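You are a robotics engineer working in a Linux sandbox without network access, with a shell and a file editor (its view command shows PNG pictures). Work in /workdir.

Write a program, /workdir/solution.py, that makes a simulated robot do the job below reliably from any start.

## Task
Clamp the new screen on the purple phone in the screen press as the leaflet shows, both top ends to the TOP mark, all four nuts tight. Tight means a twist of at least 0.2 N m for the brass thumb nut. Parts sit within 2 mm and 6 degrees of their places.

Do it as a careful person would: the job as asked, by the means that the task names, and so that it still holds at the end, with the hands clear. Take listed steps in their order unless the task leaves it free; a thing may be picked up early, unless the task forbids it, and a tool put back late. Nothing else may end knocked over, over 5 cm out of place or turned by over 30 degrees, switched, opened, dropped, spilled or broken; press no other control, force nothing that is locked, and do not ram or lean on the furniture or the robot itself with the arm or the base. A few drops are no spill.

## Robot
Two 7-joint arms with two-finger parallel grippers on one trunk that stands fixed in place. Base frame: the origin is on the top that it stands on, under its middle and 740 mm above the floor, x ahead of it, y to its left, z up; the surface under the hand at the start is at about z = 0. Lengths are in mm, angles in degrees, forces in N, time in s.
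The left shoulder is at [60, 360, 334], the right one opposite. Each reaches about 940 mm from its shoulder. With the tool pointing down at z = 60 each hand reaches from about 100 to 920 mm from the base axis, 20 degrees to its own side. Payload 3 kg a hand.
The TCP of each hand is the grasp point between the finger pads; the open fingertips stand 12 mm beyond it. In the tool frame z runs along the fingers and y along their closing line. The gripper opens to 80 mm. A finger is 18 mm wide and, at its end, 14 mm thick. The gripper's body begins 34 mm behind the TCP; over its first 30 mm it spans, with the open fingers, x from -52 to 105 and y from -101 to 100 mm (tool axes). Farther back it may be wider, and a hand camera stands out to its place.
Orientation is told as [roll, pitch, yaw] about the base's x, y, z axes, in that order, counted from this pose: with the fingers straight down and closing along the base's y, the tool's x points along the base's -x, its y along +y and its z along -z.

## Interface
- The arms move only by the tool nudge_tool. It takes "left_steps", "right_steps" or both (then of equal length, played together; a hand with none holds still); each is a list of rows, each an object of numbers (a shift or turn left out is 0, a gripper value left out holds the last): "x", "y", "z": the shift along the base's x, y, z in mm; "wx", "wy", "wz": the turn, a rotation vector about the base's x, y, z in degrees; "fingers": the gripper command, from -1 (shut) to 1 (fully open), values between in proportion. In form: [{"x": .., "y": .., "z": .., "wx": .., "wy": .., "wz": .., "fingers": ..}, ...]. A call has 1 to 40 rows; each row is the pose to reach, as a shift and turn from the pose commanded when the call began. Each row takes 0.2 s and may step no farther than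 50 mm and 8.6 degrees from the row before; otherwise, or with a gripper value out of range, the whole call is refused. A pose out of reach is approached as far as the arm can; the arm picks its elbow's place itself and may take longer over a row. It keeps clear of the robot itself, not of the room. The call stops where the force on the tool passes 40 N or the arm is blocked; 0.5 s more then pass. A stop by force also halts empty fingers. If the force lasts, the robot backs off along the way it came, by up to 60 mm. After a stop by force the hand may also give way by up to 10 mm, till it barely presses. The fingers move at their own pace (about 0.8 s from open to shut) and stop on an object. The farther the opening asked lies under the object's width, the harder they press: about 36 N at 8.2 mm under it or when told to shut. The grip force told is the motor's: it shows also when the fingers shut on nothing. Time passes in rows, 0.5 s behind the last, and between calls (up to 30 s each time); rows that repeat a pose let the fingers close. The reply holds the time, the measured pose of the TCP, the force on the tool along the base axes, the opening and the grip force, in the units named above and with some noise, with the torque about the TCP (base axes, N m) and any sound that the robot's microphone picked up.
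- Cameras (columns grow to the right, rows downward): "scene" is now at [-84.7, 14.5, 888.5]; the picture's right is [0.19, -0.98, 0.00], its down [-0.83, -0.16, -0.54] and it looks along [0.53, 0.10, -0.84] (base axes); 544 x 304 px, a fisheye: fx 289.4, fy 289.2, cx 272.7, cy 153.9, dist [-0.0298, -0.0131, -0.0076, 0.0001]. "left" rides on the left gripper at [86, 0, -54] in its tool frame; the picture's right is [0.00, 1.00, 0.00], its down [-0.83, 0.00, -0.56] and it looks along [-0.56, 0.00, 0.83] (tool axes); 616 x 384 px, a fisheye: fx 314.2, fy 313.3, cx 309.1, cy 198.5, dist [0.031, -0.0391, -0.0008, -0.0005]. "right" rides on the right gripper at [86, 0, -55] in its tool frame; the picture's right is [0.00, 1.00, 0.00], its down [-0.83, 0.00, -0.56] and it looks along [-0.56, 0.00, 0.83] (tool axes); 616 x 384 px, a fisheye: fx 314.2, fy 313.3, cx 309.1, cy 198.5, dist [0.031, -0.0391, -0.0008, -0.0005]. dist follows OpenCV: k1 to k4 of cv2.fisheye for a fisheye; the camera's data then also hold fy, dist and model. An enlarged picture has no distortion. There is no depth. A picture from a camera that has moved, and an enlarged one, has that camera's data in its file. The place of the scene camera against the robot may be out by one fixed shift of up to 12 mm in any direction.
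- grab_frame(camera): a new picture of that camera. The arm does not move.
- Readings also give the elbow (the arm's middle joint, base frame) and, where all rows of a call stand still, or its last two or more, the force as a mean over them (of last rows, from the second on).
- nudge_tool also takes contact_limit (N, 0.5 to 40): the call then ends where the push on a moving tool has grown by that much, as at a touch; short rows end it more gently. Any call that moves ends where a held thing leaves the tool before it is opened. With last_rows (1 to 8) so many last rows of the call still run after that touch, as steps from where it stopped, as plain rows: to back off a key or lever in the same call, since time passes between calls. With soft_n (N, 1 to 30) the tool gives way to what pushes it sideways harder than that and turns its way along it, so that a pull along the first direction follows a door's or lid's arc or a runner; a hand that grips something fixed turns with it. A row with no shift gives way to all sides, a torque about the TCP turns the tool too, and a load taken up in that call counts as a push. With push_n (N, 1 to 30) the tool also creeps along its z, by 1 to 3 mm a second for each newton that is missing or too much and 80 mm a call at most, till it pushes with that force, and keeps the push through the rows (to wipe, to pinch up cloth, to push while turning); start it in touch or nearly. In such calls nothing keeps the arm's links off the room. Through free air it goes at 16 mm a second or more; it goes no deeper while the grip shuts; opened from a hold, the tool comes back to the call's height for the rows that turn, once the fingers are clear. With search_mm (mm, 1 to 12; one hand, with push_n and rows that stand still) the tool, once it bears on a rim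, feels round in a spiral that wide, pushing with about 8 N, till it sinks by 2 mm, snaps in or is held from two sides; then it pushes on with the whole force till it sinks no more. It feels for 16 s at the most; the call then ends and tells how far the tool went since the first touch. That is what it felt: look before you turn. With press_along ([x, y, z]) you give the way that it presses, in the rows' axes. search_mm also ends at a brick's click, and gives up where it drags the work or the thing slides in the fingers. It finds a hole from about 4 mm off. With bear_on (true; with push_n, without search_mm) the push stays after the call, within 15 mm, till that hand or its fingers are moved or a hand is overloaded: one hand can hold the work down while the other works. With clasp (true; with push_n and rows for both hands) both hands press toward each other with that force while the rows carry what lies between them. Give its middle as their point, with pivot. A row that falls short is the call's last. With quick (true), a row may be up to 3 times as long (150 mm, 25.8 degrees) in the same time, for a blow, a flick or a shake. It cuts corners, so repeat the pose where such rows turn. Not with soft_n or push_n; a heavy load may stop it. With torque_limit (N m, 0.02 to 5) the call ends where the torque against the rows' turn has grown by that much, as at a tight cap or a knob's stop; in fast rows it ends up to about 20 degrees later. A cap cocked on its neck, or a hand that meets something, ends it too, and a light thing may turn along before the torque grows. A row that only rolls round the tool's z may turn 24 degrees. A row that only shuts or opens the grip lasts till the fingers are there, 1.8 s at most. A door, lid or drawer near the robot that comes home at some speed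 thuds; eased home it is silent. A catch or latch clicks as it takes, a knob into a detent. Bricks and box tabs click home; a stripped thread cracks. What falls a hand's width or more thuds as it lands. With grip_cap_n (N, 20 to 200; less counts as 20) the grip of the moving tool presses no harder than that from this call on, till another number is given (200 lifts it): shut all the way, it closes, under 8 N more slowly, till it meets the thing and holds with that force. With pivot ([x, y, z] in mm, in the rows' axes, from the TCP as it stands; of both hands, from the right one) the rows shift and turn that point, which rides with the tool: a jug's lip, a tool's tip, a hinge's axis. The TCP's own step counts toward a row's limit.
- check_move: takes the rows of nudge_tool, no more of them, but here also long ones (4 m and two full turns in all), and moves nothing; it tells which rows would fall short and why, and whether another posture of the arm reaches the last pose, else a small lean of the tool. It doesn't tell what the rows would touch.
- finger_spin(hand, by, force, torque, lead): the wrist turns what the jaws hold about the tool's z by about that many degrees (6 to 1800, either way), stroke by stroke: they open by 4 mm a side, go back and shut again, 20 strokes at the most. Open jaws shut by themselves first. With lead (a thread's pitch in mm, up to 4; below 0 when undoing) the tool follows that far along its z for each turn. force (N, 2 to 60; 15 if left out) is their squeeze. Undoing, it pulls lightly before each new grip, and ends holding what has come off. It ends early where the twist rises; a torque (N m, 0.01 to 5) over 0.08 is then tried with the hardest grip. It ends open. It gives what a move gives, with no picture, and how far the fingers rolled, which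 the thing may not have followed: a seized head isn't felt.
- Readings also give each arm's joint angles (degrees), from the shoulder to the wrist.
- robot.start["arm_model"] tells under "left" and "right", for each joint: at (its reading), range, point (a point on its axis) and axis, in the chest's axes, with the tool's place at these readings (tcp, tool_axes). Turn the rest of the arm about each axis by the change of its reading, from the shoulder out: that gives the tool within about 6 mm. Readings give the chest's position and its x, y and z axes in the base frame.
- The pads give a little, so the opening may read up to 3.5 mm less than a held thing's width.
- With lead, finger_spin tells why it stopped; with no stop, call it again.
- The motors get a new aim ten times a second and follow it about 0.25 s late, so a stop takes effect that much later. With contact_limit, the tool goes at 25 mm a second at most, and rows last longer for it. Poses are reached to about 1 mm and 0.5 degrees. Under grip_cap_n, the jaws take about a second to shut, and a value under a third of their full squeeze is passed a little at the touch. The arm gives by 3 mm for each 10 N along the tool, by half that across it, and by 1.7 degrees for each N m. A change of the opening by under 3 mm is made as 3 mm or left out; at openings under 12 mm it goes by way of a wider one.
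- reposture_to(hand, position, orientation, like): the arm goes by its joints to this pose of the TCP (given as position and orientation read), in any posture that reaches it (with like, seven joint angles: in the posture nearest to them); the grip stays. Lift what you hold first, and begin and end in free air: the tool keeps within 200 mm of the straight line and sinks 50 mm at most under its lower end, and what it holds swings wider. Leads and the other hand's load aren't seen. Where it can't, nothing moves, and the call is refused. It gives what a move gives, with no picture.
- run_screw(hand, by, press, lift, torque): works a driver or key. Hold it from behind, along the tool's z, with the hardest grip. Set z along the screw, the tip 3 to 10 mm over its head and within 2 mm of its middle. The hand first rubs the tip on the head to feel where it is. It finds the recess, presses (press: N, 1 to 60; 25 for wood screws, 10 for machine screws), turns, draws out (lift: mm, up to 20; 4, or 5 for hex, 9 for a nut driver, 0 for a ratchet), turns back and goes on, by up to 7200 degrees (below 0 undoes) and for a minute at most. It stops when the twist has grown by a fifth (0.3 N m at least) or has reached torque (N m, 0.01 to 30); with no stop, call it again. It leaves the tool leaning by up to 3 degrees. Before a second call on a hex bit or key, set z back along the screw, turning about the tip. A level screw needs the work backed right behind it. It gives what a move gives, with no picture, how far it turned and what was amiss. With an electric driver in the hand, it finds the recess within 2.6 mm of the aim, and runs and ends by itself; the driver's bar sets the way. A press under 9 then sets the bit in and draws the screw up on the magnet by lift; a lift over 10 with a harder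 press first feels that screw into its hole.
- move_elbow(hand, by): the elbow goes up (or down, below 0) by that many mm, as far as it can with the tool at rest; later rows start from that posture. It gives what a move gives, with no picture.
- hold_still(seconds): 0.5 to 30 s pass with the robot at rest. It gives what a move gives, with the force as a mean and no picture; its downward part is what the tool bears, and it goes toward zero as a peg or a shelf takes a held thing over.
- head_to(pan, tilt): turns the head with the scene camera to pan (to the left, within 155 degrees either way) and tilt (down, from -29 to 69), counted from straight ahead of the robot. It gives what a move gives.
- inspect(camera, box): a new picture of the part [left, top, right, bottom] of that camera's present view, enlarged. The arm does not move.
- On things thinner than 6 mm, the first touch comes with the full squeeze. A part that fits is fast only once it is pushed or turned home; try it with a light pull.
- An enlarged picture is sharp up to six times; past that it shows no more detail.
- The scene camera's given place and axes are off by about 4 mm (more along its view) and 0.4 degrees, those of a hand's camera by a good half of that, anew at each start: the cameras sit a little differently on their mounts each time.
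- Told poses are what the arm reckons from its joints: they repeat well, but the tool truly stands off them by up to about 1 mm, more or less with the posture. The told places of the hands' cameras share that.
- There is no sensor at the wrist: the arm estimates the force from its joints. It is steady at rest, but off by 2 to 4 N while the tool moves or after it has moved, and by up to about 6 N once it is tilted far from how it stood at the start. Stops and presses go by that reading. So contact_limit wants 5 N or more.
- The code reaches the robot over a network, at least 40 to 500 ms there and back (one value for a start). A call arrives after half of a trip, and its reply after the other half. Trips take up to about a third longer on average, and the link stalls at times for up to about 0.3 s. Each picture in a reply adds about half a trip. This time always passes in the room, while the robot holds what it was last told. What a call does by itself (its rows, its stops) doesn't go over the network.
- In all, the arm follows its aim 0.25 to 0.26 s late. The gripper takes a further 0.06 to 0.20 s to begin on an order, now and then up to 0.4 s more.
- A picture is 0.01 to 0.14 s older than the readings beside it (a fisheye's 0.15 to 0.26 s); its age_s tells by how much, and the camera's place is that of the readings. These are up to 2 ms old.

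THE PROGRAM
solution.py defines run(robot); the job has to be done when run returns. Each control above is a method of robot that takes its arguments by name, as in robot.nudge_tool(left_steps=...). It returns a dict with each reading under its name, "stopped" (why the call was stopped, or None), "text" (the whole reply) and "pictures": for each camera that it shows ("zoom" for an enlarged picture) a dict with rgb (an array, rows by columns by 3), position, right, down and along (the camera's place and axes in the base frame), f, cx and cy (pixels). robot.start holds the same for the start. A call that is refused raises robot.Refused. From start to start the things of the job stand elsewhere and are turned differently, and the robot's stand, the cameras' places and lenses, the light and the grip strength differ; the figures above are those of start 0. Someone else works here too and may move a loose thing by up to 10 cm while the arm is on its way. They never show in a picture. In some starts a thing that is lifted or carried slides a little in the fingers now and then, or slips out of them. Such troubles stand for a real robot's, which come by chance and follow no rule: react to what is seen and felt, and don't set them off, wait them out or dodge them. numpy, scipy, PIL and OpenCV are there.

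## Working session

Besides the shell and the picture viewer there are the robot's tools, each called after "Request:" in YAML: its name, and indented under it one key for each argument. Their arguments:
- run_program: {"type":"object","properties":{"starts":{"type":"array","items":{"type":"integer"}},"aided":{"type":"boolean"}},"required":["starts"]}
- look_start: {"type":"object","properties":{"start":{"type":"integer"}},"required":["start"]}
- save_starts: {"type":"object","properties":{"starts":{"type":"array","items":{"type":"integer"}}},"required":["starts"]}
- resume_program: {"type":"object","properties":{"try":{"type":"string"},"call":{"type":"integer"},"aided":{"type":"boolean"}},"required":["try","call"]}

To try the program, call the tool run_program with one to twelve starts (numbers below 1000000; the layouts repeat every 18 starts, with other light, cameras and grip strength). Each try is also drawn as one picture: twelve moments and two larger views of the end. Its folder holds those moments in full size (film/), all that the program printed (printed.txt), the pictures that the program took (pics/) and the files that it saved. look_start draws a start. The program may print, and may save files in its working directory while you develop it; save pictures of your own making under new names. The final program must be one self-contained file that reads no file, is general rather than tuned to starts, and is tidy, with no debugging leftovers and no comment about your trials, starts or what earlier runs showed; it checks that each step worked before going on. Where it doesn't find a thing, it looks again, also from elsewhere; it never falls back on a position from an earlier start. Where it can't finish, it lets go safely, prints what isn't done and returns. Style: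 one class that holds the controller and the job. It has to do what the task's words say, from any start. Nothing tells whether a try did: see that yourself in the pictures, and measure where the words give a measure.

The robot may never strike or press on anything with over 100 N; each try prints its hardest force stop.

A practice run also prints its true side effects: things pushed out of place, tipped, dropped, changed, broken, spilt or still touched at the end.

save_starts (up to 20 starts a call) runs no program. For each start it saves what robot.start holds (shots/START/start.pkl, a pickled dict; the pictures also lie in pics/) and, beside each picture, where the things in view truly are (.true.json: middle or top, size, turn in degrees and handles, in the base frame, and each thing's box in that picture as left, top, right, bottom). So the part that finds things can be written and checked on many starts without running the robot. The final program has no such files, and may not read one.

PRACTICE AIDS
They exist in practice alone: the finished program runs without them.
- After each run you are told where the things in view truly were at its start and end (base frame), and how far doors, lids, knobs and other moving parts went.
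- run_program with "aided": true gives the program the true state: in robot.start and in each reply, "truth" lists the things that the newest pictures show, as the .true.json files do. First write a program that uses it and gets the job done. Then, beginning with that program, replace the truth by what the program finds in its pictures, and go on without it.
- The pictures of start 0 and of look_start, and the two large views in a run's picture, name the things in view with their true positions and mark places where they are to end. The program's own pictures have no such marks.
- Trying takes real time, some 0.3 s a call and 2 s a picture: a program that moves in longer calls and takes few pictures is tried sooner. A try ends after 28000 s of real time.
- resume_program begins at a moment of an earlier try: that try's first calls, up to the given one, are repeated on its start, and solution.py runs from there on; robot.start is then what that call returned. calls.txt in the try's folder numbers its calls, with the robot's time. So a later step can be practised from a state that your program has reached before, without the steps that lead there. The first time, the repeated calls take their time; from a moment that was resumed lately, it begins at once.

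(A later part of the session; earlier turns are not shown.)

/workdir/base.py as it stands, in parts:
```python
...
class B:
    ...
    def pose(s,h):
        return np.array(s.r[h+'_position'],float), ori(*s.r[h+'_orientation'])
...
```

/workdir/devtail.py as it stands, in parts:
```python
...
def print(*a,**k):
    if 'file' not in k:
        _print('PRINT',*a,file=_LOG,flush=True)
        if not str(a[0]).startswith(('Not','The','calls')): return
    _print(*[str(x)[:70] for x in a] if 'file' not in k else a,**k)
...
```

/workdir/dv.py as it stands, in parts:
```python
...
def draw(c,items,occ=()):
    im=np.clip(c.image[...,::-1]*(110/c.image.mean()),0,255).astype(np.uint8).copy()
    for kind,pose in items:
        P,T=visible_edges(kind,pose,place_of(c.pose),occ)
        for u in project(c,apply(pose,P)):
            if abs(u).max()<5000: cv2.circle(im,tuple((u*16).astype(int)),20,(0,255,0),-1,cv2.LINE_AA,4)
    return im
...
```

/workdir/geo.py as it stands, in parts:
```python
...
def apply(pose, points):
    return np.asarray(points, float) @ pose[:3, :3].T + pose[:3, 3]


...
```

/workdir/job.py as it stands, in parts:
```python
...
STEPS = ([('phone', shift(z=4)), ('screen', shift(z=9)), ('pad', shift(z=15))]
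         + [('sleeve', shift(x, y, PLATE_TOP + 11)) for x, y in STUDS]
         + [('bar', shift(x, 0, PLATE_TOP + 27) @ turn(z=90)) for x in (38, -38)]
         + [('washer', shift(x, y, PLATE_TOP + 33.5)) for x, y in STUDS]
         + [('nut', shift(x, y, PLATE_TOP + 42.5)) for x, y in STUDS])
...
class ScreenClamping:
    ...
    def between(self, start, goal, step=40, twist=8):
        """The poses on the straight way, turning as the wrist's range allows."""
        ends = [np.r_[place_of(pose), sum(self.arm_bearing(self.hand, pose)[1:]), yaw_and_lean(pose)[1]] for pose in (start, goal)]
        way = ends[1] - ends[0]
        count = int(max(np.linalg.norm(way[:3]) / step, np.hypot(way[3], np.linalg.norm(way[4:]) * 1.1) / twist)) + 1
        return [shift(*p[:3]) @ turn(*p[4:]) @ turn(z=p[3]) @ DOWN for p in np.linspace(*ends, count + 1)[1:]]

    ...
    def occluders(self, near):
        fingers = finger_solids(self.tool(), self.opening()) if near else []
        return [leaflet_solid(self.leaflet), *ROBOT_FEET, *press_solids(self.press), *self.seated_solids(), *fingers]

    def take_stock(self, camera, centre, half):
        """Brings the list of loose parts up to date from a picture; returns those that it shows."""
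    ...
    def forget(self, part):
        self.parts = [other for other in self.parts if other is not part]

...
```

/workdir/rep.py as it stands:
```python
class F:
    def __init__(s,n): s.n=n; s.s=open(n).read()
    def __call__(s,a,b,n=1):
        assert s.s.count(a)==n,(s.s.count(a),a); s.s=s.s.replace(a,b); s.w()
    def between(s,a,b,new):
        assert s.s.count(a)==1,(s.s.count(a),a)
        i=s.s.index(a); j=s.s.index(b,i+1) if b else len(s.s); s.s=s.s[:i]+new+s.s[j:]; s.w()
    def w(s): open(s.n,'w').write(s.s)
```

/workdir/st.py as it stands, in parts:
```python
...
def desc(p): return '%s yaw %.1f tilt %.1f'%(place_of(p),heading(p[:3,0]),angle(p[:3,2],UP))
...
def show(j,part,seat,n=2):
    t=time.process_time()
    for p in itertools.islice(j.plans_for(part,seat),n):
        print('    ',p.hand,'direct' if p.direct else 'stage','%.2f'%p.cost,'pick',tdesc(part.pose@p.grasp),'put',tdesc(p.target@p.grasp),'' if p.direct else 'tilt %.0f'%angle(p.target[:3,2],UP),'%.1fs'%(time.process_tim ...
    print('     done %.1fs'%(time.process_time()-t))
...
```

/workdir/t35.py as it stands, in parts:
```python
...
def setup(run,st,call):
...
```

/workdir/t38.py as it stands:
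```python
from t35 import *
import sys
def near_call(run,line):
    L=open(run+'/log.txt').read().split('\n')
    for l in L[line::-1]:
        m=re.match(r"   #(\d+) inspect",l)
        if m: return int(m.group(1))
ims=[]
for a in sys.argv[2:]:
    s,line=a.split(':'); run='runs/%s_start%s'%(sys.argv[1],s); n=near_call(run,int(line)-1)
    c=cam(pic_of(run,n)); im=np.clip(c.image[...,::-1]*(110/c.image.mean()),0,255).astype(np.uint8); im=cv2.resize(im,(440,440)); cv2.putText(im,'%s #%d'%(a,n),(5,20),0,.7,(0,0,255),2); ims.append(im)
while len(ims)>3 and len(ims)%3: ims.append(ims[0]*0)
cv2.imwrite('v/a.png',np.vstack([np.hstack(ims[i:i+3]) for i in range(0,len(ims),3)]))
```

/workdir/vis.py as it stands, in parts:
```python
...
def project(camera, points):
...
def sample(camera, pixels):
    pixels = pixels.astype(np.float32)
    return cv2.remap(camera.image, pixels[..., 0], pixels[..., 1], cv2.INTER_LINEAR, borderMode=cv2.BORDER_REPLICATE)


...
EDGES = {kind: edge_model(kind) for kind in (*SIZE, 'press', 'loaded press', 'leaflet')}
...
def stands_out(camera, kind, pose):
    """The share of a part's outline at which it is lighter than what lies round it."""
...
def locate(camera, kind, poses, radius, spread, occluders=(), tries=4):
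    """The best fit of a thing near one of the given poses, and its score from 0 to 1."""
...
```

```bash
cd /workdir && sed -n 52,68p runs/024_start1/log.txt | cut -c1-250; echo; sed -n 52,65p runs/024_start6/log.txt | cut -c1-250; echo; sed -n 58,73p runs/024_start17/log.txt | cut -c1-250; grep -c "left the tool" runs/02[023]_start*/log.txt | grep -v ':0'
```

```text
===== g ['phone', array([0., 0.])] call 27
   #29 t47 nudge_tool r  p[221.5, 169.5, 134.5] o[0.2, -0.1, 90.0] F[0.4, -1.2, -0.1] w80.0 g0 el[89, -184, 607] q7=-22 q4=127 q3=-13
   #30 inspect {'camera': 'right', 'box': [162, 9, 453, 299]}
STOCK 1.5s 
     phone [222.9  169.21  14.  ] yaw -87.9 tilt 0.0 0.99 TRUE [223.0, 170.0, 14.0] yaw -88.0 tilt 0 
     screen [308.02 169.71  11.  ] yaw -91.8 tilt 0.0 0.91 TRUE [308.0, 170.0, 11.0] yaw -92.0 tilt 0
PLAN True phone direct right cost 0.58 pick [222.9  169.21  23.8 ] yaw 92.1 lean [0. 0.] put [262.89 -65.29  30.3 ] yaw 90.1 lean [0. 0.]
   #34 t51 nudge_tool r  p[223.1, 169.3, 49.6] o[0.2, 0.1, 91.9] F[1.3, -0.9, -0.4] w71.0 g0 el[101, -135, 567] q7=-27 q4=125 q3=-9
   #35 inspect {'camera': 'right', 'box': [117, 0, 501, 384]}
  fit sight_again phone 0.83 d[-0.04  0.29 -0.74] r[0.15 0.08 0.03]
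  fit sight_again phone 0.79 d[-0.04  0.06 -0.09] r[ 0.01 -0.    0.01]
   #36 t55 nudge_tool r {'contact_limit': 8} p[222.8, 169.4, 23.9] o[0.2, 0.1, 91.9] F[2.0, -0.9, -0.1] w71.0 g0 el[101, -120, 552] q7=-28 q4=124 q3=-9
FELT d[-0.06  0.25  0.1 ] r[-0.11  0.2  -0.23]
   #37 t57 nudge_tool r {'grip_cap_n': 200} p[222.9, 169.2, 23.7] o[0.2, 0.1, 91.9] F[1.6, -1.9, 2.5] w63.2 g32 el[101, -120, 552] q7=-28 q4=124 q3=-9
   #38 t59 nudge_tool r  p[223.4, 168.9, 59.2] o[0.2, 0.1, 91.9] F[0.6, -0.6, 0.6] w47.8 g0 el[97, -140, 572] q7=-27 q4=125 q3=-10 STOP stopped in row 6 (right hand): the held thing left the tool; the commanded pose is now the
PRINT a move was stopped in row 6 (right hand): the held thing left the tool; the commanded pose is now the measured one
===== recover call 38

     phone [272.38 219.68  14.  ] yaw -88.1 tilt 0.0 1.00 TRUE [273.0, 220.0, 14.0] yaw -88.0 tilt 0 
     screen [357.45 219.87  11.  ] yaw -92.0 tilt 0.0 0.91 TRUE [358.0, 220.0, 11.0] yaw -92.0 tilt 0
PLAN True phone direct right cost 0.51 pick [272.38 219.68  23.8 ] yaw 91.9 lean [0. 0.] put [312.78 -15.13  30.3 ] yaw 89.9 lean [ 0. -0.]
   #33 t52 nudge_tool r  p[272.0, 219.2, 49.1] o[-0.1, 0.0, 91.8] F[1.0, -0.1, -0.4] w71.0 g0 el[180, -133, 536] q7=-13 q4=111 q3=11
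   #34 inspect {'camera': 'right', 'box': [117, 0, 501, 384]}
  fit sight_again phone 0.83 d[ 0.09  0.26 -0.6 ] r[ 0.19 -0.08 -0.01]
  fit sight_again phone 0.82 d[ 0.12  0.1  -0.14] r[0.01 0.01 0.04]
   #35 t56 nudge_tool r {'contact_limit': 8} p[272.3, 220.2, 24.1] o[-0.1, 0.0, 91.8] F[1.0, 1.2, 0.8] w71.0 g0 el[185, -123, 520] q7=-13 q4=110 q3=10
FELT d[-0.16  0.55  0.3 ] r[ 0.   -0.1  -0.07]
   #36 t58 nudge_tool r {'grip_cap_n': 200} p[272.4, 220.1, 24.2] o[-0.2, 0.0, 91.8] F[0.8, 1.4, 0.5] w63.3 g24 el[184, -123, 521] q7=-13 q4=110 q3=10
   #37 t60 nudge_tool r  p[272.2, 219.5, 59.3] o[-0.2, 0.0, 91.8] F[1.2, 0.1, -2.2] w63.3 g24 el[179, -137, 541] q7=-13 q4=111 q3=12
   #39 t62 nudge_tool r  p[295.8, 80.7, 103.8] o[-0.2, -0.1, 90.7] F[1.9, 0.5, 0.8] w16.5 g0 el[158, -226, 615] q7=-22 q4=138 q3=14 STOP stopped in row 7 (right hand): the held thing left the tool; the commanded pose is now the
PRINT a move was stopped in row 7 (right hand): the held thing left the tool; the commanded pose is now the measured one
===== recover call 39

     screen [307.83 270.4   11.  ] yaw -92.1 tilt 0.0 0.97 TRUE [308.0, 270.0, 11.0] yaw -92.0 tilt 0
   #29 out of reach [222.64 269.81  23.8 ] yaw 92.1 lean [0. 0.] right hand would fall short: row 2, 3, 4, 5 (row 2: the arm would meet the robot's body; short by 11.0 mm and 4.0 degrees; no clear posture reaches the last pose from here; it does with
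   #30 out of reach [222.64 269.81  23.8 ] yaw 92.1 lean [0. 0.] right hand would fall short: row 3, 4, 5, 6 (row 3: the arm would meet the robot's body; short by 12.0 mm and 4.0 degrees; no clear posture reaches the last pose from here; it does with
PLAN False phone direct right cost 1.17 pick [222.64 269.81  23.8 ] yaw 92.1 lean [0. 0.] put [262.77  35.2   30.3 ] yaw 90.1 lean [0. 0.]
PLAN True phone direct right cost 1.38 pick [222.64 269.81  25.4 ] yaw 92.1 lean [11.99  0.44] put [262.77  35.2   31.9 ] yaw 90.1 lean [12.    0.02]
   #34 t51 nudge_tool r  p[222.6, 264.2, 49.1] o[-0.3, -11.9, 92.3] F[2.2, 0.0, 0.5] w71.0 g0 el[158, -117, 529] q7=-14 q4=113 q3=10
   #35 inspect {'camera': 'right', 'box': [116, 0, 500, 384]}
  fit sight_again phone 0.78 d[-0.08  0.4  -1.19] r[ 0.2   0.18 -0.01]
  fit sight_again phone 0.72 d[ 0.03 -0.08  0.  ] r[-0.01  0.   -0.01]
   #36 t55 nudge_tool r {'contact_limit': 8} p[222.8, 269.4, 25.5] o[0.2, -11.9, 92.2] F[0.8, 2.9, 0.1] w71.0 g0 el[163, -106, 512] q7=-14 q4=110 q3=9
FELT d[ 0.1  -0.25  0.1 ] r[-0.11  0.19  0.13]
   #37 t57 nudge_tool r {'grip_cap_n': 200} p[222.8, 269.8, 25.5] o[0.2, -11.9, 91.8] F[0.1, 2.0, -0.6] w63.0 g37 el[162, -106, 512] q7=-14 q4=110 q3=9
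   #38 t59 nudge_tool r  p[222.2, 270.1, 59.6] o[0.2, -11.9, 91.8] F[2.1, 1.3, -1.5] w63.0 g38 el[158, -120, 532] q7=-14 q4=112 q3=10
   #40 t61 nudge_tool r  p[252.4, 92.3, 97.4] o[0.0, -12.2, 90.5] F[1.2, 2.5, -3.0] w27.7 g0 el[152, -226, 617] q7=-28 q4=146 q3=20 STOP stopped in row 8 (right hand): the held thing left the tool; the commanded pose is now the
PRINT a move was stopped in row 8 (right hand): the held thing left the tool; the commanded pose is now the measured one
===== recover call 40
runs/020_start1/log.txt:4
runs/020_start11/log.txt:2
runs/020_start16/log.txt:2
runs/020_start9/log.txt:6
runs/022_start11/log.txt:2
runs/022_start14/log.txt:2
runs/022_start16/log.txt:2
runs/022_start4/log.txt:4
runs/022_start5/log.txt:2
runs/022_start6/log.txt:2
runs/022_start7/log.txt:2
runs/023_start14/log.txt:6
runs/023_start17/log.txt:1
runs/023_start2/log.txt:6
runs/023_start5/log.txt:2
runs/023_start8/log.txt:3
```

```bash
cd /workdir && sed -n 528,566p runs/024_start1/log.txt | cut -c1-220; echo; sed -n 480,535p runs/024_start7/log.txt | cut -c1-220
```

```text
   #365 t549 nudge_tool l  p[232.9, -27.7, 158.0] o[-6.7, -5.0, -127.2] F[-0.4, -0.9, 1.1] w79.4 g0 el[91, 290, 651] q7=-74 q4=149 q3=20
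   #366 t551 nudge_tool l  p[210.2, -27.4, 133.0] o[0.1, -0.1, -89.9] F[2.0, -1.3, 0.8] w79.4 g0 el[92, 281, 649] q7=-21 q4=154 q3=23
   #367 inspect {'camera': 'left', 'box': [120, 0, 504, 384]}
  fit sight_press press 0.85 d[0.01 0.31 0.41] r[-0.05  0.01 -0.03]
PRESS d[0.01 0.31 0.41] r[-0.05  0.01 -0.03]
   #368 inspect {'camera': 'left', 'box': [216, 88, 410, 282]}
SEAT washer None
   #370 t563 nudge_tool l  p[207.9, -45.4, 116.1] o[0.1, 0.2, -30.1] F[0.8, 0.3, 1.1] w79.4 g0 el[111, 259, 640] q7=43 q4=150 q3=20
   #371 t565 nudge_tool l  p[208.2, -49.5, 111.8] o[0.0, 0.2, -15.0] F[0.2, -0.9, 1.2] w79.4 g0 el[114, 253, 638] q7=59 q4=150 q3=19
   #372 inspect {'camera': 'left', 'box': [201, 63, 421, 283]}
STOCK 1.5s 
     washer [207.72 -49.56  16.5 ] yaw 136.8 tilt 0.0 0.95 TRUE [207.0, -48.0, 17.0] yaw -106.0 tilt 0
PRINT-ish DRAG washer [207.72 -49.56  16.5 ] yaw 136.8 tilt 0.0
   #374 t580 nudge_tool l  p[204.0, -51.5, 87.5] o[-0.2, 0.2, -82.9] F[1.0, 0.2, 1.9] w0.0 g23 el[140, 239, 627] q7=-1 q4=149 q3=26
   #375 t582 nudge_tool l  p[203.4, -51.8, 52.2] o[-0.1, 0.1, -90.3] F[1.4, -1.8, 1.3] w0.0 g23 el[163, 214, 607] q7=-2 q4=147 q3=21
   #376 t586 nudge_tool l {'contact_limit': 6} p[203.8, -52.3, 30.4] o[-0.1, 0.1, -90.3] F[0.4, 0.1, 2.7] w0.0 g23 el[169, 195, 594] q7=-0 q4=146 q3=15 STOP stopped in row 16 (left hand): F changed by as much as was aske
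FELT d[ 0.41 -0.24  8.1 ] r[ 0.1  0.1 -0.3]
   #377 t592 nudge_tool l {'push_n': 7, 'press_along': [0, 0, -1]} p[162.2, -76.7, 15.2] o[0.3, 0.1, -89.9] F[5.0, 4.8, 6.8] w0.0 g23 el[154, 168, 581] q7=8 q4=143 q3=13
   #378 t595 nudge_tool l  p[159.8, -76.6, 93.0] o[0.1, 0.1, -90.1] F[-0.1, 1.5, 1.1] w0.0 g23 el[127, 229, 626] q7=-2 q4=147 q3=26
DRAGGED [186.07 -62.06  16.5 ] yaw 136.8 tilt 0.0 2.4s
Traceback (most recent call last):
  File "solution.py", line 1835, in run
    job(j)
    ~~~^^^
  File "solution.py", line 1828, in job
    def job(j): j.run()
                ~~~~~^^
  File "solution.py", line 1729, in run
    while agenda and self.persist(*agenda[0][1:]):
                     ~~~~~~~~~~~~^^^^^^^^^^^^^^^^
  File "solution.py", line 1761, in g
    r=f(self,*a,**k)
  File "solution.py", line 1715, in persist
    if action(*arguments):
       ~~~~~~^^^^^^^^^^^^
  File "solution.py", line 1759, in g
    if before: before(self,*a,**k)
               ~~~~~~^^^^^^^^^^^^^
  File "solution.py", line 1874, in _cap

   #333 t490 nudge_tool l  p[261.9, -26.7, 168.0] o[0.0, 0.1, -134.9] F[0.2, 0.0, 1.0] w79.8 g0 el[86, 294, 653] q7=-74 q4=149 q3=31
   #334 t491 reposture_to l  p[261.9, -26.6, 167.9] o[0.0, 0.1, -134.9] F[0.4, -0.6, 1.1] w79.8 g0 el[90, 296, 653] q7=-73 q4=149 q3=14
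   #335 t494 nudge_tool l  p[261.6, -27.0, 133.3] o[-0.1, 0.2, -89.9] F[-1.6, 2.0, 0.0] w79.8 g0 el[111, 273, 645] q7=-26 q4=150 q3=14
   #336 inspect {'camera': 'left', 'box': [115, 0, 499, 384]}
  fit sight_press press 0.87 d[-0.08 -0.11  0.27] r[-0.07  0.   -0.01]
PRESS d[-0.08 -0.11  0.27] r[-0.07  0.   -0.01]
   #337 inspect {'camera': 'left', 'box': [211, 86, 405, 280]}
SEAT washer None
   #339 t499 nudge_tool l  p[264.5, -138.7, 111.5] o[0.1, 0.2, -120.1] F[-1.2, 0.3, 0.7] w79.8 g0 el[160, 204, 603] q7=-44 q4=129 q3=17
   #340 inspect {'camera': 'left', 'box': [196, 64, 416, 284]}
STOCK 0.8s 
     washer [ 264.3  -138.79   16.5 ] yaw 63.5 tilt 0.0 1.04 TRUE [263.0, -139.0, 17.0] yaw -90.0 tilt 0
PRINT-ish DRAG washer [ 264.3  -138.79   16.5 ] yaw 63.5 tilt 0.0
   #342 t513 nudge_tool l  p[261.5, -142.9, 52.8] o[0.0, -0.2, 164.9] F[1.0, 1.0, 0.8] w0.0 g24 el[210, 186, 566] q7=-108 q4=127 q3=25
   #343 t517 nudge_tool l {'contact_limit': 6} p[261.8, -143.3, 30.6] o[0.0, -0.1, 164.9] F[-0.7, -0.2, 1.6] w0.0 g23 el[217, 175, 553] q7=-106 q4=125 q3=23 STOP stopped in row 18 (left hand): F changed by as much as was
FELT d[-0.   -0.18  8.3 ] r[ 0.03  0.1  -0.1 ]
   #344 t523 nudge_tool l {'push_n': 7, 'press_along': [0, 0, -1]} p[237.5, -185.4, 23.6] o[-0.8, -0.1, 164.9] F[1.0, 5.5, 8.8] w0.0 g23 el[211, 150, 533] q7=-102 q4=118 q3=23
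   #345 t526 nudge_tool l  p[237.0, -186.8, 92.7] o[0.0, -0.1, 164.9] F[-0.9, 0.0, 0.7] w0.0 g23 el[196, 182, 571] q7=-106 q4=121 q3=29
DRAGGED [ 251.8  -160.44   16.5 ] yaw 63.5 tilt 0.0 1.7s
   #347 t530 nudge_tool l  p[251.3, -160.7, 110.4] o[0.7, -0.1, -179.7] F[-0.6, 1.3, -0.8] w80.2 g0 el[184, 203, 592] q7=-96 q4=126 q3=28
   #348 inspect {'camera': 'left', 'box': [193, 63, 415, 285]}
STOCK 0.5s
   #350 t533 nudge_tool l  p[251.2, -160.5, 205.1] o[0.6, 0.0, -179.7] F[-1.0, 1.1, -0.8] w80.2 g0 el[143, 243, 627] q7=-103 q4=125 q3=35
   #351 inspect {'camera': 'left', 'box': [121, 0, 489, 367]}
STOCK 2.6s
PRINT the washer is not where it was
===== recover call 351
   #353 t537 nudge_tool l  p[251.3, -160.8, 210.0] o[0.6, 0.0, -179.7] F[-0.6, 1.1, 0.1] w80.2 g0 el[141, 245, 629] q7=-103 q4=125 q3=35
   #355 t541 reposture_to l  p[250.8, -160.0, 210.4] o[0.7, -0.2, -179.7] F[-2.1, 1.0, -0.3] w80.2 g0 el[106, 233, 631] q7=-111 q4=126 q3=-1
   #356 t544 nudge_tool l  p[316.1, -338.6, 124.0] o[0.0, -0.1, -104.8] F[0.8, 1.9, -0.5] w80.2 g0 el[139, 77, 478] q7=-40 q4=75 q3=-10
   #357 t545 nudge_tool l  p[329.0, -374.0, 106.6] o[0.0, 0.0, -90.2] F[0.0, 0.1, 0.9] w80.2 g0 el[150, 57, 416] q7=-25 q4=57 q3=-12
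   #358 inspect {'camera': 'left', 'box': [197, 64, 417, 284]}
STOCK 0.2s 
     washer [ 329.71 -374.24   11.5 ] yaw 87.1 tilt 0.0 1.03 TRUE [328.0, -375.0, 12.0] yaw -90.0 tilt 0
PLAN True washer direct left cost 2.11 pick [ 329.71 -374.24   23.1 ] yaw 177.1 lean [0. 0.] put [261.56 -27.23  60.1 ] yaw -180.0 lean [-0.  0.]
   #362 t551 nudge_tool l  p[329.4, -374.0, 49.3] o[-0.2, 0.2, 177.0] F[-1.6, 2.0, -0.6] w27.4 g0 el[175, 58, 384] q7=-112 q4=54 q3=2
   #363 inspect {'camera': 'left', 'box': [226, 165, 387, 326]}
  fit sight_again washer 0.88 d[-0.47 -0.15  0.39] r[ 0.  0. -0.]
  fit sight_again washer 0.93 d[-0.  0. -0.] r[-0.    0.01  0.  ]
   #364 t555 nudge_tool l {'contact_limit': 8} p[329.6, -375.4, 23.1] o[-0.2, 0.2, 177.0] F[0.2, 0.6, 2.6] w27.4 g0 el[175, 56, 362] q7=-112 q4=51 q3=2
FELT d[ 0.37 -0.79  0.  ] r[ 0.19 -0.21 -0.1 ]
   #365 t556 nudge_tool l {'grip_cap_n': 200} p[329.4, -375.0, 23.1] o[0.1, -0.1, 177.0] F[-0.4, 0.8, 0.5] w18.6 g30 el[176, 56, 364] q7=-112 q4=52 q3=3
   #366 t558 nudge_tool l  p[329.2, -374.7, 59.5] o[0.1, -0.1, 177.0] F[-1.2, 0.7, 1.1] w18.6 g30 el[176, 60, 390] q7=-112 q4=55 q3=3
   #368 t562 nudge_tool l  p[262.6, -26.3, 84.4] o[0.1, 0.0, 179.8] F[-1.0, 1.0, 1.7] w18.6 g30 el[129, 233, 627] q7=-117 q4=149 q3=2
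   #369 inspect {'camera': 'left', 'box': [113, 0, 497, 384]}
   #370 inspect {'camera': 'left', 'box': [216, 206, 394, 384]}
  fit sight_in_hand washer 0.84 d[ 0.58 -0.47  0.29] r[-0.09 -0.05  0.  ]
INHAND washer d[-0.   -0.47  0.74] r[-0.09 -0.05  0.  ] now [  0.17  -0.87 -10.86] yaw -89.9 tilt 0.2
  fit sight_press press 0.80 d[-0.05 -0.35  0.02] r[ 0.03  0.03 -0.  ]
PRESS d[-0.05 -0.35  0.02] r[ 0.03  0.03 -0.  ]
   #371 t564 nudge_tool l  p[262.8, -27.5, 84.4] o[0.1, 0.0, 179.8] F[-0.3, 1.5, 1.0] w18.6 g30 el[129, 233, 627] q7=-117 q4=149 q3=2
   #372 t568 nudge_tool l {'contact_limit': 8} p[262.4, -27.9, 60.1] o[0.4, 0.0, -179.7] F[-2.4, 0.1, 5.2] w18.6 g30 el[140, 214, 615] q7=-116 q4=148 q3=2
FELT d[-0.   -0.61  2.17] r[-0.25 -0.08  0.4 ]
   #373 t570 nudge_tool l  p[262.4, -28.1, 60.3] o[0.2, 0.0, -179.7] F[-1.4, 2.0, 0.6] w26.6 g0 el[140, 214, 615] q7=-116 q4=148 q3=2
   #374 t573 nudge_tool l  p[262.3, -27.3, 94.7] o[0.2, 0.0, -179.7] F[-1.0, 0.1, -0.1] w26.6 g0 el[125, 241, 631] q7=-117 q4=150 q3=2
   #376 t574 nudge_tool l  p[261.7, -27.3, 133.2] o[-0.2, 0.1, -179.7] F[-0.4, 0.9, 0.7] w80.2 g0 el[108, 271, 645] q7=-117 q4=150 q3=3
```

```bash
cd /workdir && sed -n 497,508p runs/024_start0/log.txt | cut -c1-200; sed -n 560,588p runs/024_start0/log.txt | cut -c1-200;  sed -n 498,530p runs/024_start17/log.txt | cut -c1-200; python t38.py 024 0:497 0:569 7:494 7:502 1:539 17:500
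```

```text
COMB 3.3s
   #341 t481 nudge_tool l  p[305.4, 24.9, 193.6] o[-0.6, 17.6, 0.1] F[-1.5, -0.5, 0.0] w79.6 g0 el[99, 314, 655] q7=37 q4=144 q3=2
   #342 t483 nudge_tool l  p[310.0, 36.7, 192.9] o[-0.1, 20.2, 15.2] F[-2.6, 0.7, 0.5] w79.6 g0 el[96, 322, 656] q7=45 q4=146 q3=0
   #343 inspect {'camera': 'left', 'box': [117, 0, 501, 384]}
STOCK 1.9s 
     nut [ 355.4  -149.29    7.65] yaw -101.5 tilt 0.0 0.88 TRUE [355.0, -149.0, 11.0] yaw 3.0 tilt 0
DROPPED washer [363.07  24.13  51.73] yaw -0.0 tilt 7.3 0.7525252695033599  TRUE [365.0, 23.0, 49.0] yaw -80.0 tilt 0
DROPPED washer [364.9   23.87  47.88] yaw 0.0 tilt 1.7 0.8062285301787618  TRUE [365.0, 23.0, 49.0] yaw -80.0 tilt 0
COMB 3.1s
LANDED washer 1 2 [([38.0, -52.0, 32.0], 0), ([310.0, -44.0, -4.0], 0), ([-38.0, 52.0, 32.0], 0), ([119.0, -131.0, -8.0], 90)] | [([310.0, -46.0, -5.0], 0, np.float64(1.01))]
   #345 t490 nudge_tool l  p[301.9, 35.0, 183.1] o[-10.5, 13.2, -24.9] F[-0.9, 1.1, 1.6] w79.6 g0 el[94, 321, 657] q7=9 q4=149 q3=1
   #346 t491 nudge_tool l  p[294.2, 32.2, 173.5] o[-13.4, 3.0, -62.8] F[0.6, 0.8, 1.9] w79.6 g0 el[92, 320, 657] q7=-26 q4=151 q3=1
   #379 t543 nudge_tool l  p[311.7, 23.6, 192.7] o[0.0, 19.8, 0.0] F[-1.8, 0.7, 0.2] w79.6 g0 el[107, 306, 653] q7=36 q4=142 q3=7
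   #380 inspect {'camera': 'left', 'box': [117, 0, 501, 384]}
STOCK 1.8s 
     nut [ 496.11 -114.25    7.5 ] yaw 53.5 tilt 0.0 0.76 TRUE [493.0, -113.0, 11.0] yaw 77.0 tilt 0 
     nut [ 355.65 -149.77    7.64] yaw -57.2 tilt 0.0 0.88 TRUE [355.0, -149.0, 11.0] yaw 3.0 tilt 0 
     washer [262.05 -11.9   12.51] yaw 121.7 tilt 13.3 0.94 TRUE [262.0, -12.0, 17.0] yaw -84.0 tilt 0
DROPPED washer [262.05 -11.9   12.51] yaw 120.0 tilt 13.3 0.8403228643697216  TRUE [262.0, -12.0, 17.0] yaw -84.0 tilt 0
DROPPED washer [365.15  23.63  48.06] yaw 0.0 tilt 2.2 0.7738637418928536  TRUE [365.0, 23.0, 49.0] yaw -80.0 tilt 0
COMB 3.2s
LANDED washer 1 2 [([38.0, -52.0, 32.0], 0), ([-3.0, -51.0, 0.0], 0), ([-38.0, 52.0, 32.0], 0), ([119.0, -131.0, -8.0], 90)] | [([-3.0, -51.0, -4.0], 13, np.float64(0.94))]
Traceback (most recent call last):
  File "solution.py", line 1835, in run
    job(j)
    ~~~^^^
  File "solution.py", line 1828, in job
    def job(j): j.run()
                ~~~~~^^
  File "solution.py", line 1729, in run
    while agenda and self.persist(*agenda[0][1:]):
                     ~~~~~~~~~~~~^^^^^^^^^^^^^^^^
  File "solution.py", line 1761, in g
    r=f(self,*a,**k)
  File "solution.py", line 1715, in persist
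    if action(*arguments):
       ~~~~~~^^^^^^^^^^^^
  File "solution.py", line 1759, in g
    if before: before(self,*a,**k)
               ~~~~~~^^^^^^^^^^^^^
  File "solution.py", line 1874, in _cap
STOCK 0.8s 
     nut [ 313.52 -117.34   10.5 ] yaw -165.5 tilt 0.0 0.95 TRUE [315.0, -117.0, 11.0] yaw -29.0 tilt 0 
     washer [317.74 -34.4   16.5 ] yaw 99.6 tilt 0.0 0.98 TRUE [319.0, -34.0, 17.0] yaw -104.0 tilt 180
PRINT-ish DRAG washer [317.74 -34.4   16.5 ] yaw 99.6 tilt 0.0
   #343 t554 nudge_tool l  p[322.1, -33.1, 52.2] o[-0.1, 0.2, -89.9] F[-2.4, 0.0, -0.2] w0.0 g30 el[179, 212, 600] q7=-28 q4=141 q3=7
   #344 t558 nudge_tool l {'contact_limit': 6} p[322.3, -33.6, 30.7] o[-0.1, 0.2, -89.9] F[-1.2, 1.1, -1.7] w0.0 g29 el[189, 198, 587] q7=-27 q4=140 q3=6 STOP stopped in row 17 (left hand): F changed 
FELT d[-0.27 -0.49  8.4 ] r[0.2 0.1 0.1]
   #345 t560 nudge_tool l {'push_n': 7, 'press_along': [0, 0, -1]} p[334.4, -31.7, 30.8] o[-0.2, 0.0, -89.9] F[-0.9, 0.2, -2.2] w0.7 g2 el[195, 201, 585] q7=-28 q4=139 q3=6 STOP stopped in row 8 (left
   #346 t562 nudge_tool l  p[334.2, -30.9, 94.5] o[-0.1, 0.1, -89.9] F[-0.3, 1.5, -1.0] w0.0 g0 el[164, 239, 619] q7=-31 q4=142 q3=9
DRAGGED [341.88 -27.93  16.5 ] yaw 99.6 tilt 0.0 1.6s
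   #348 t570 nudge_tool l  p[341.5, -27.4, 111.4] o[0.0, 0.1, -15.1] F[-2.2, -0.6, -1.7] w79.5 g0 el[145, 241, 626] q7=38 q4=142 q3=-1
   #349 inspect {'camera': 'left', 'box': [198, 68, 417, 287]}
STOCK 0.5s 
     nut [416.8    4.79  10.5 ] yaw -178.1 tilt 0.0 0.87 TRUE [418.0, 5.0, 11.0] yaw -29.0 tilt 0 
     washer [327.34 -32.34  16.5 ] yaw 168.0 tilt 0.0 1.00 TRUE [329.0, -32.0, 17.0] yaw -103.0 tilt 180
PLAN True washer direct left cost 3.59 pick [327.34 -32.34  28.1 ] yaw -42.0 lean [-0. -0.] put [314.69  73.3   60.1 ] yaw 0.1 lean [ 0. -0.]
   #353 t576 nudge_tool l  p[326.7, -32.2, 49.2] o[0.1, -0.1, -41.8] F[-0.9, 1.3, 0.0] w27.1 g0 el[176, 206, 598] q7=17 q4=141 q3=3
   #354 inspect {'camera': 'left', 'box': [226, 177, 391, 341]}
  fit sight_again washer 0.83 d[-0.23  0.16  0.64] r[ 0. -0.  0.]
  fit sight_again washer 0.94 d[ 0.27  0.07 -0.02] r[0. 0. 0.]
   #355 t580 nudge_tool l {'contact_limit': 8} p[327.0, -32.0, 27.4] o[0.0, -0.1, -41.9] F[-0.2, 0.2, 3.5] w27.1 g0 el[186, 193, 585] q7=18 q4=140 q3=3
FELT d[-0.4   0.31  0.8 ] r[-0.07 -0.07  0.1 ]
   #356 t581 nudge_tool l {'grip_cap_n': 200} p[327.2, -32.3, 27.5] o[0.0, -0.1, -41.9] F[0.3, -0.6, 3.1] w17.8 g38 el[186, 193, 585] q7=18 q4=140 q3=3
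   #357 t584 nudge_tool l  p[326.7, -31.9, 80.4] o[0.0, 0.0, -41.9] F[-1.9, 0.8, -1.6] w17.8 g38 el[162, 226, 614] q7=16 q4=142 q3=5
   #359 t586 nudge_tool l  p[313.7, 72.2, 83.8] o[0.3, 0.1, -0.4] F[-2.1, -0.1, -1.4] w17.8 g38 el[135, 272, 640] q7=48 q4=159 q3=-3
   #360 inspect {'camera': 'left', 'box': [116, 0, 500, 384]}
   #361 inspect {'camera': 'left', 'box': [220, 208, 395, 384]}
  fit sight_in_hand washer 0.80 d[ 0.83  0.32 -0.09] r[ 0.  -0.1 -0. ]
INHAND washer d[-0.    0.33  0.53] r[ 0.  -0.1 -0. ] now [  0.14   0.46 -10.47] yaw -150.1 tilt 0.0
  fit sight_press press 0.72 d[ 0.04 -0.1  -0.08] r[ 0.1  -0.06  0.03]
PRESS d[ 0.04 -0.1  -0.08] r[ 0.1  -0.06  0.03]
   #362 t589 nudge_tool l  p[313.7, 72.2, 83.8] o[0.3, 0.1, -0.4] F[-2.2, -0.2, -1.3] w17.8 g38 el[135, 272, 640] q7=48 q4=159 q3=-3
   #363 t593 nudge_tool l {'contact_limit': 8} p[314.0, 72.3, 59.5] o[0.2, 0.0, -0.4] F[-1.6, 1.3, 4.5] w17.8 g38 el[151, 251, 628] q7=47 q4=158 q3=-2
```

View /workdir/v/a.png

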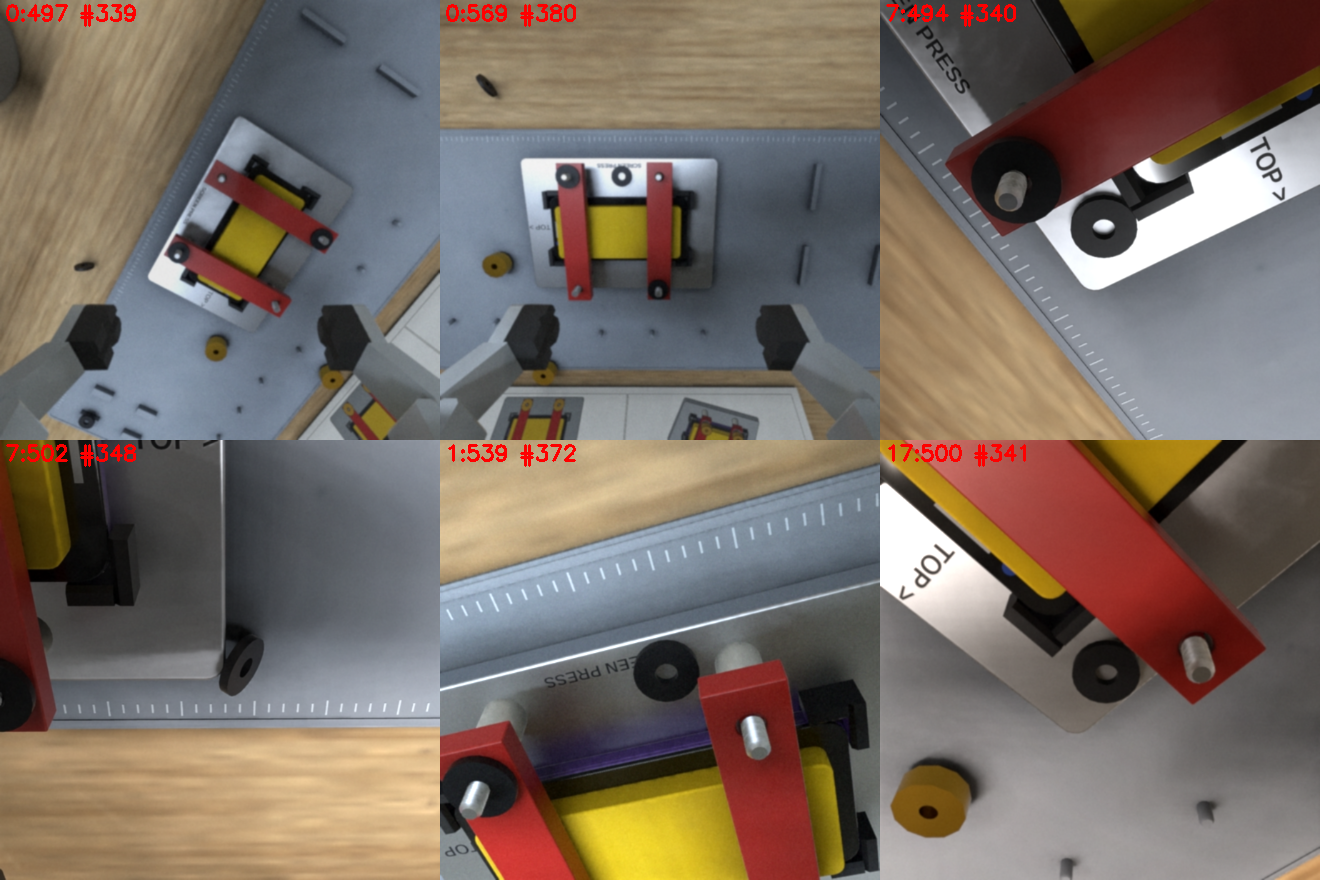

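```bash
cd /workdir && cat > e_h.py <<'EOF'
from rep import F
v=F('vis.py')
v("'washer': [(15, 60, 360)],","'washer': [(15, 60, 360), (40, 30, 360), (65, 20, 360), (90, 15, 180)],")
v.between('def stands_out(','def locate(','''def stands_out(camera, kind, pose):
    """The share of its outline at which a sleeve is lighter, or a washer darker, than what lies round it."""
    pixels = project(camera, apply(pose, EDGES[kind][0][:, 0]))
    hull = cv2.convexHull(pixels.astype(np.float32))[:, 0]
    along = np.r_[0, np.cumsum(np.linalg.norm(np.roll(hull, -1, 0) - hull, axis=1))]
    outline = np.stack([np.interp(np.linspace(0, along[-1], 32, False), along, np.r_[c, c[0]]) for c in hull.T], 1)
    outward = (np.roll(outline, -1, 0) - np.roll(outline, 1, 0))[:, ::-1] * (0.7, -0.7)
    within, without = sample(camera, np.array([0.7 * outline + 0.3 * outline.mean(0), outline + outward]))
    if kind == 'washer':
        return np.mean(within.sum(1) < 0.65 * without.sum(1))
    return np.mean((within[:, 2] > 1.1 * without[:, 2]) | (within[:, 0] > 1.15 * without[:, 0]))


''')
v("if kind == 'sleeve' and abs(pose[2, 2]) < 0.7:  # on its side it has few marks to be known by","if kind in ('sleeve', 'washer') and abs(pose[2, 2]) < 0.8:  # on its side it has few marks to be known by")
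v("np.ones((4, 4) if kind == 'washer' else (11, 11))","np.ones((3, 3) if kind == 'washer' else (11, 11))")
j=F('job.py')
j("""for (rest, way), lean in itertools.product(rests, (0, 5, 10, 15) if tilt > 130 else (0, 7, 14, 20))
""","""for (rest, way), lean in itertools.product(rests, leans)
""")
j("""        options = [option for (rest""","""        leans = (0, 5, 10, 15) if tilt > 130 else (0, 20, 35, 50) if kind == 'washer' else (0, 7, 14, 20)
        options = [option for (rest""")
j("range(-50, 51, 4), (1.2, 3.5)):","range(-50, 51, 4), (1.2, 3.5, 6.5)):")
j("yield abs(pitch) / 60 + 2 * (tip > 2),","yield abs(pitch) / 60 + tip - 1.2,")
j("return min(room, 4) + 2 * jam","return min(room, 2.5) + 2 * jam")
EOF
python e_h.py; cat > t40.py <<'EOF'
from t35 import *
ims=[]
for run,st,call,place in (('0',None,339,(250,-50,15)),('0',None,343,(250,-50,15)),('0',None,380,(250,-50,15)),('7',None,348,(250,-160,15)),('7',None,351,(250,-160,15)),('7',None,340,(250,-160,15))):
    run='runs/024_start'+run
    st=max(int(f.split('_')[-1][:-4]) for f in glob.glob(run+'/state_*.pkl') if int(f.split('_')[-1][:-4])<=call)
    j,c=setup(run,st,call); 
    if j.held: p=j.held; j.held=None; j.forget(p)
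    j.parts=[p for p in j.parts if p.seated or p.kind!='washer']
    t=time.process_time(); P=j.take_stock(c,np.array(place,float),190)
    print(run,call,'%.1fs'%(time.process_time()-t),[(p.kind,desc(p.pose),round(float(p.score),2)) for p in P if p.kind=='washer'])
    for p in P:
        if p.kind=='washer' and p.pose[2,2]<.8 and call in (380,348): show(j,p,STEPS[10][1])
    ims.append(cv2.resize(draw(c,[(p.kind,p.pose) for p in P],j.occluders(True)),(440,440)))
cv2.imwrite('v/a.png',np.vstack([np.hstack(ims[:3]),np.hstack(ims[3:])]))
EOF
python t40.py
```

```text
runs/024_start0 339 4.8s []
runs/024_start0 343 3.8s []
runs/024_start0 380 3.2s [('washer', '[262.05 -11.91  12.5 ] yaw 121.8 tilt 13.3', 0.94)]
runs/024_start7 348 0.9s []
runs/024_start7 351 4.8s [('washer', '[ 249.43 -164.61   11.91] yaw -104.1 tilt 58.2', 0.98), ('washer', '[ 270.97 -320.39   13.16] yaw -89.5 tilt 58.0', 1.03)]
runs/024_start7 340 2.2s [('washer', '[ 264.33 -138.76   16.5 ] yaw 65.9 tilt 0.0', 1.03)]
```

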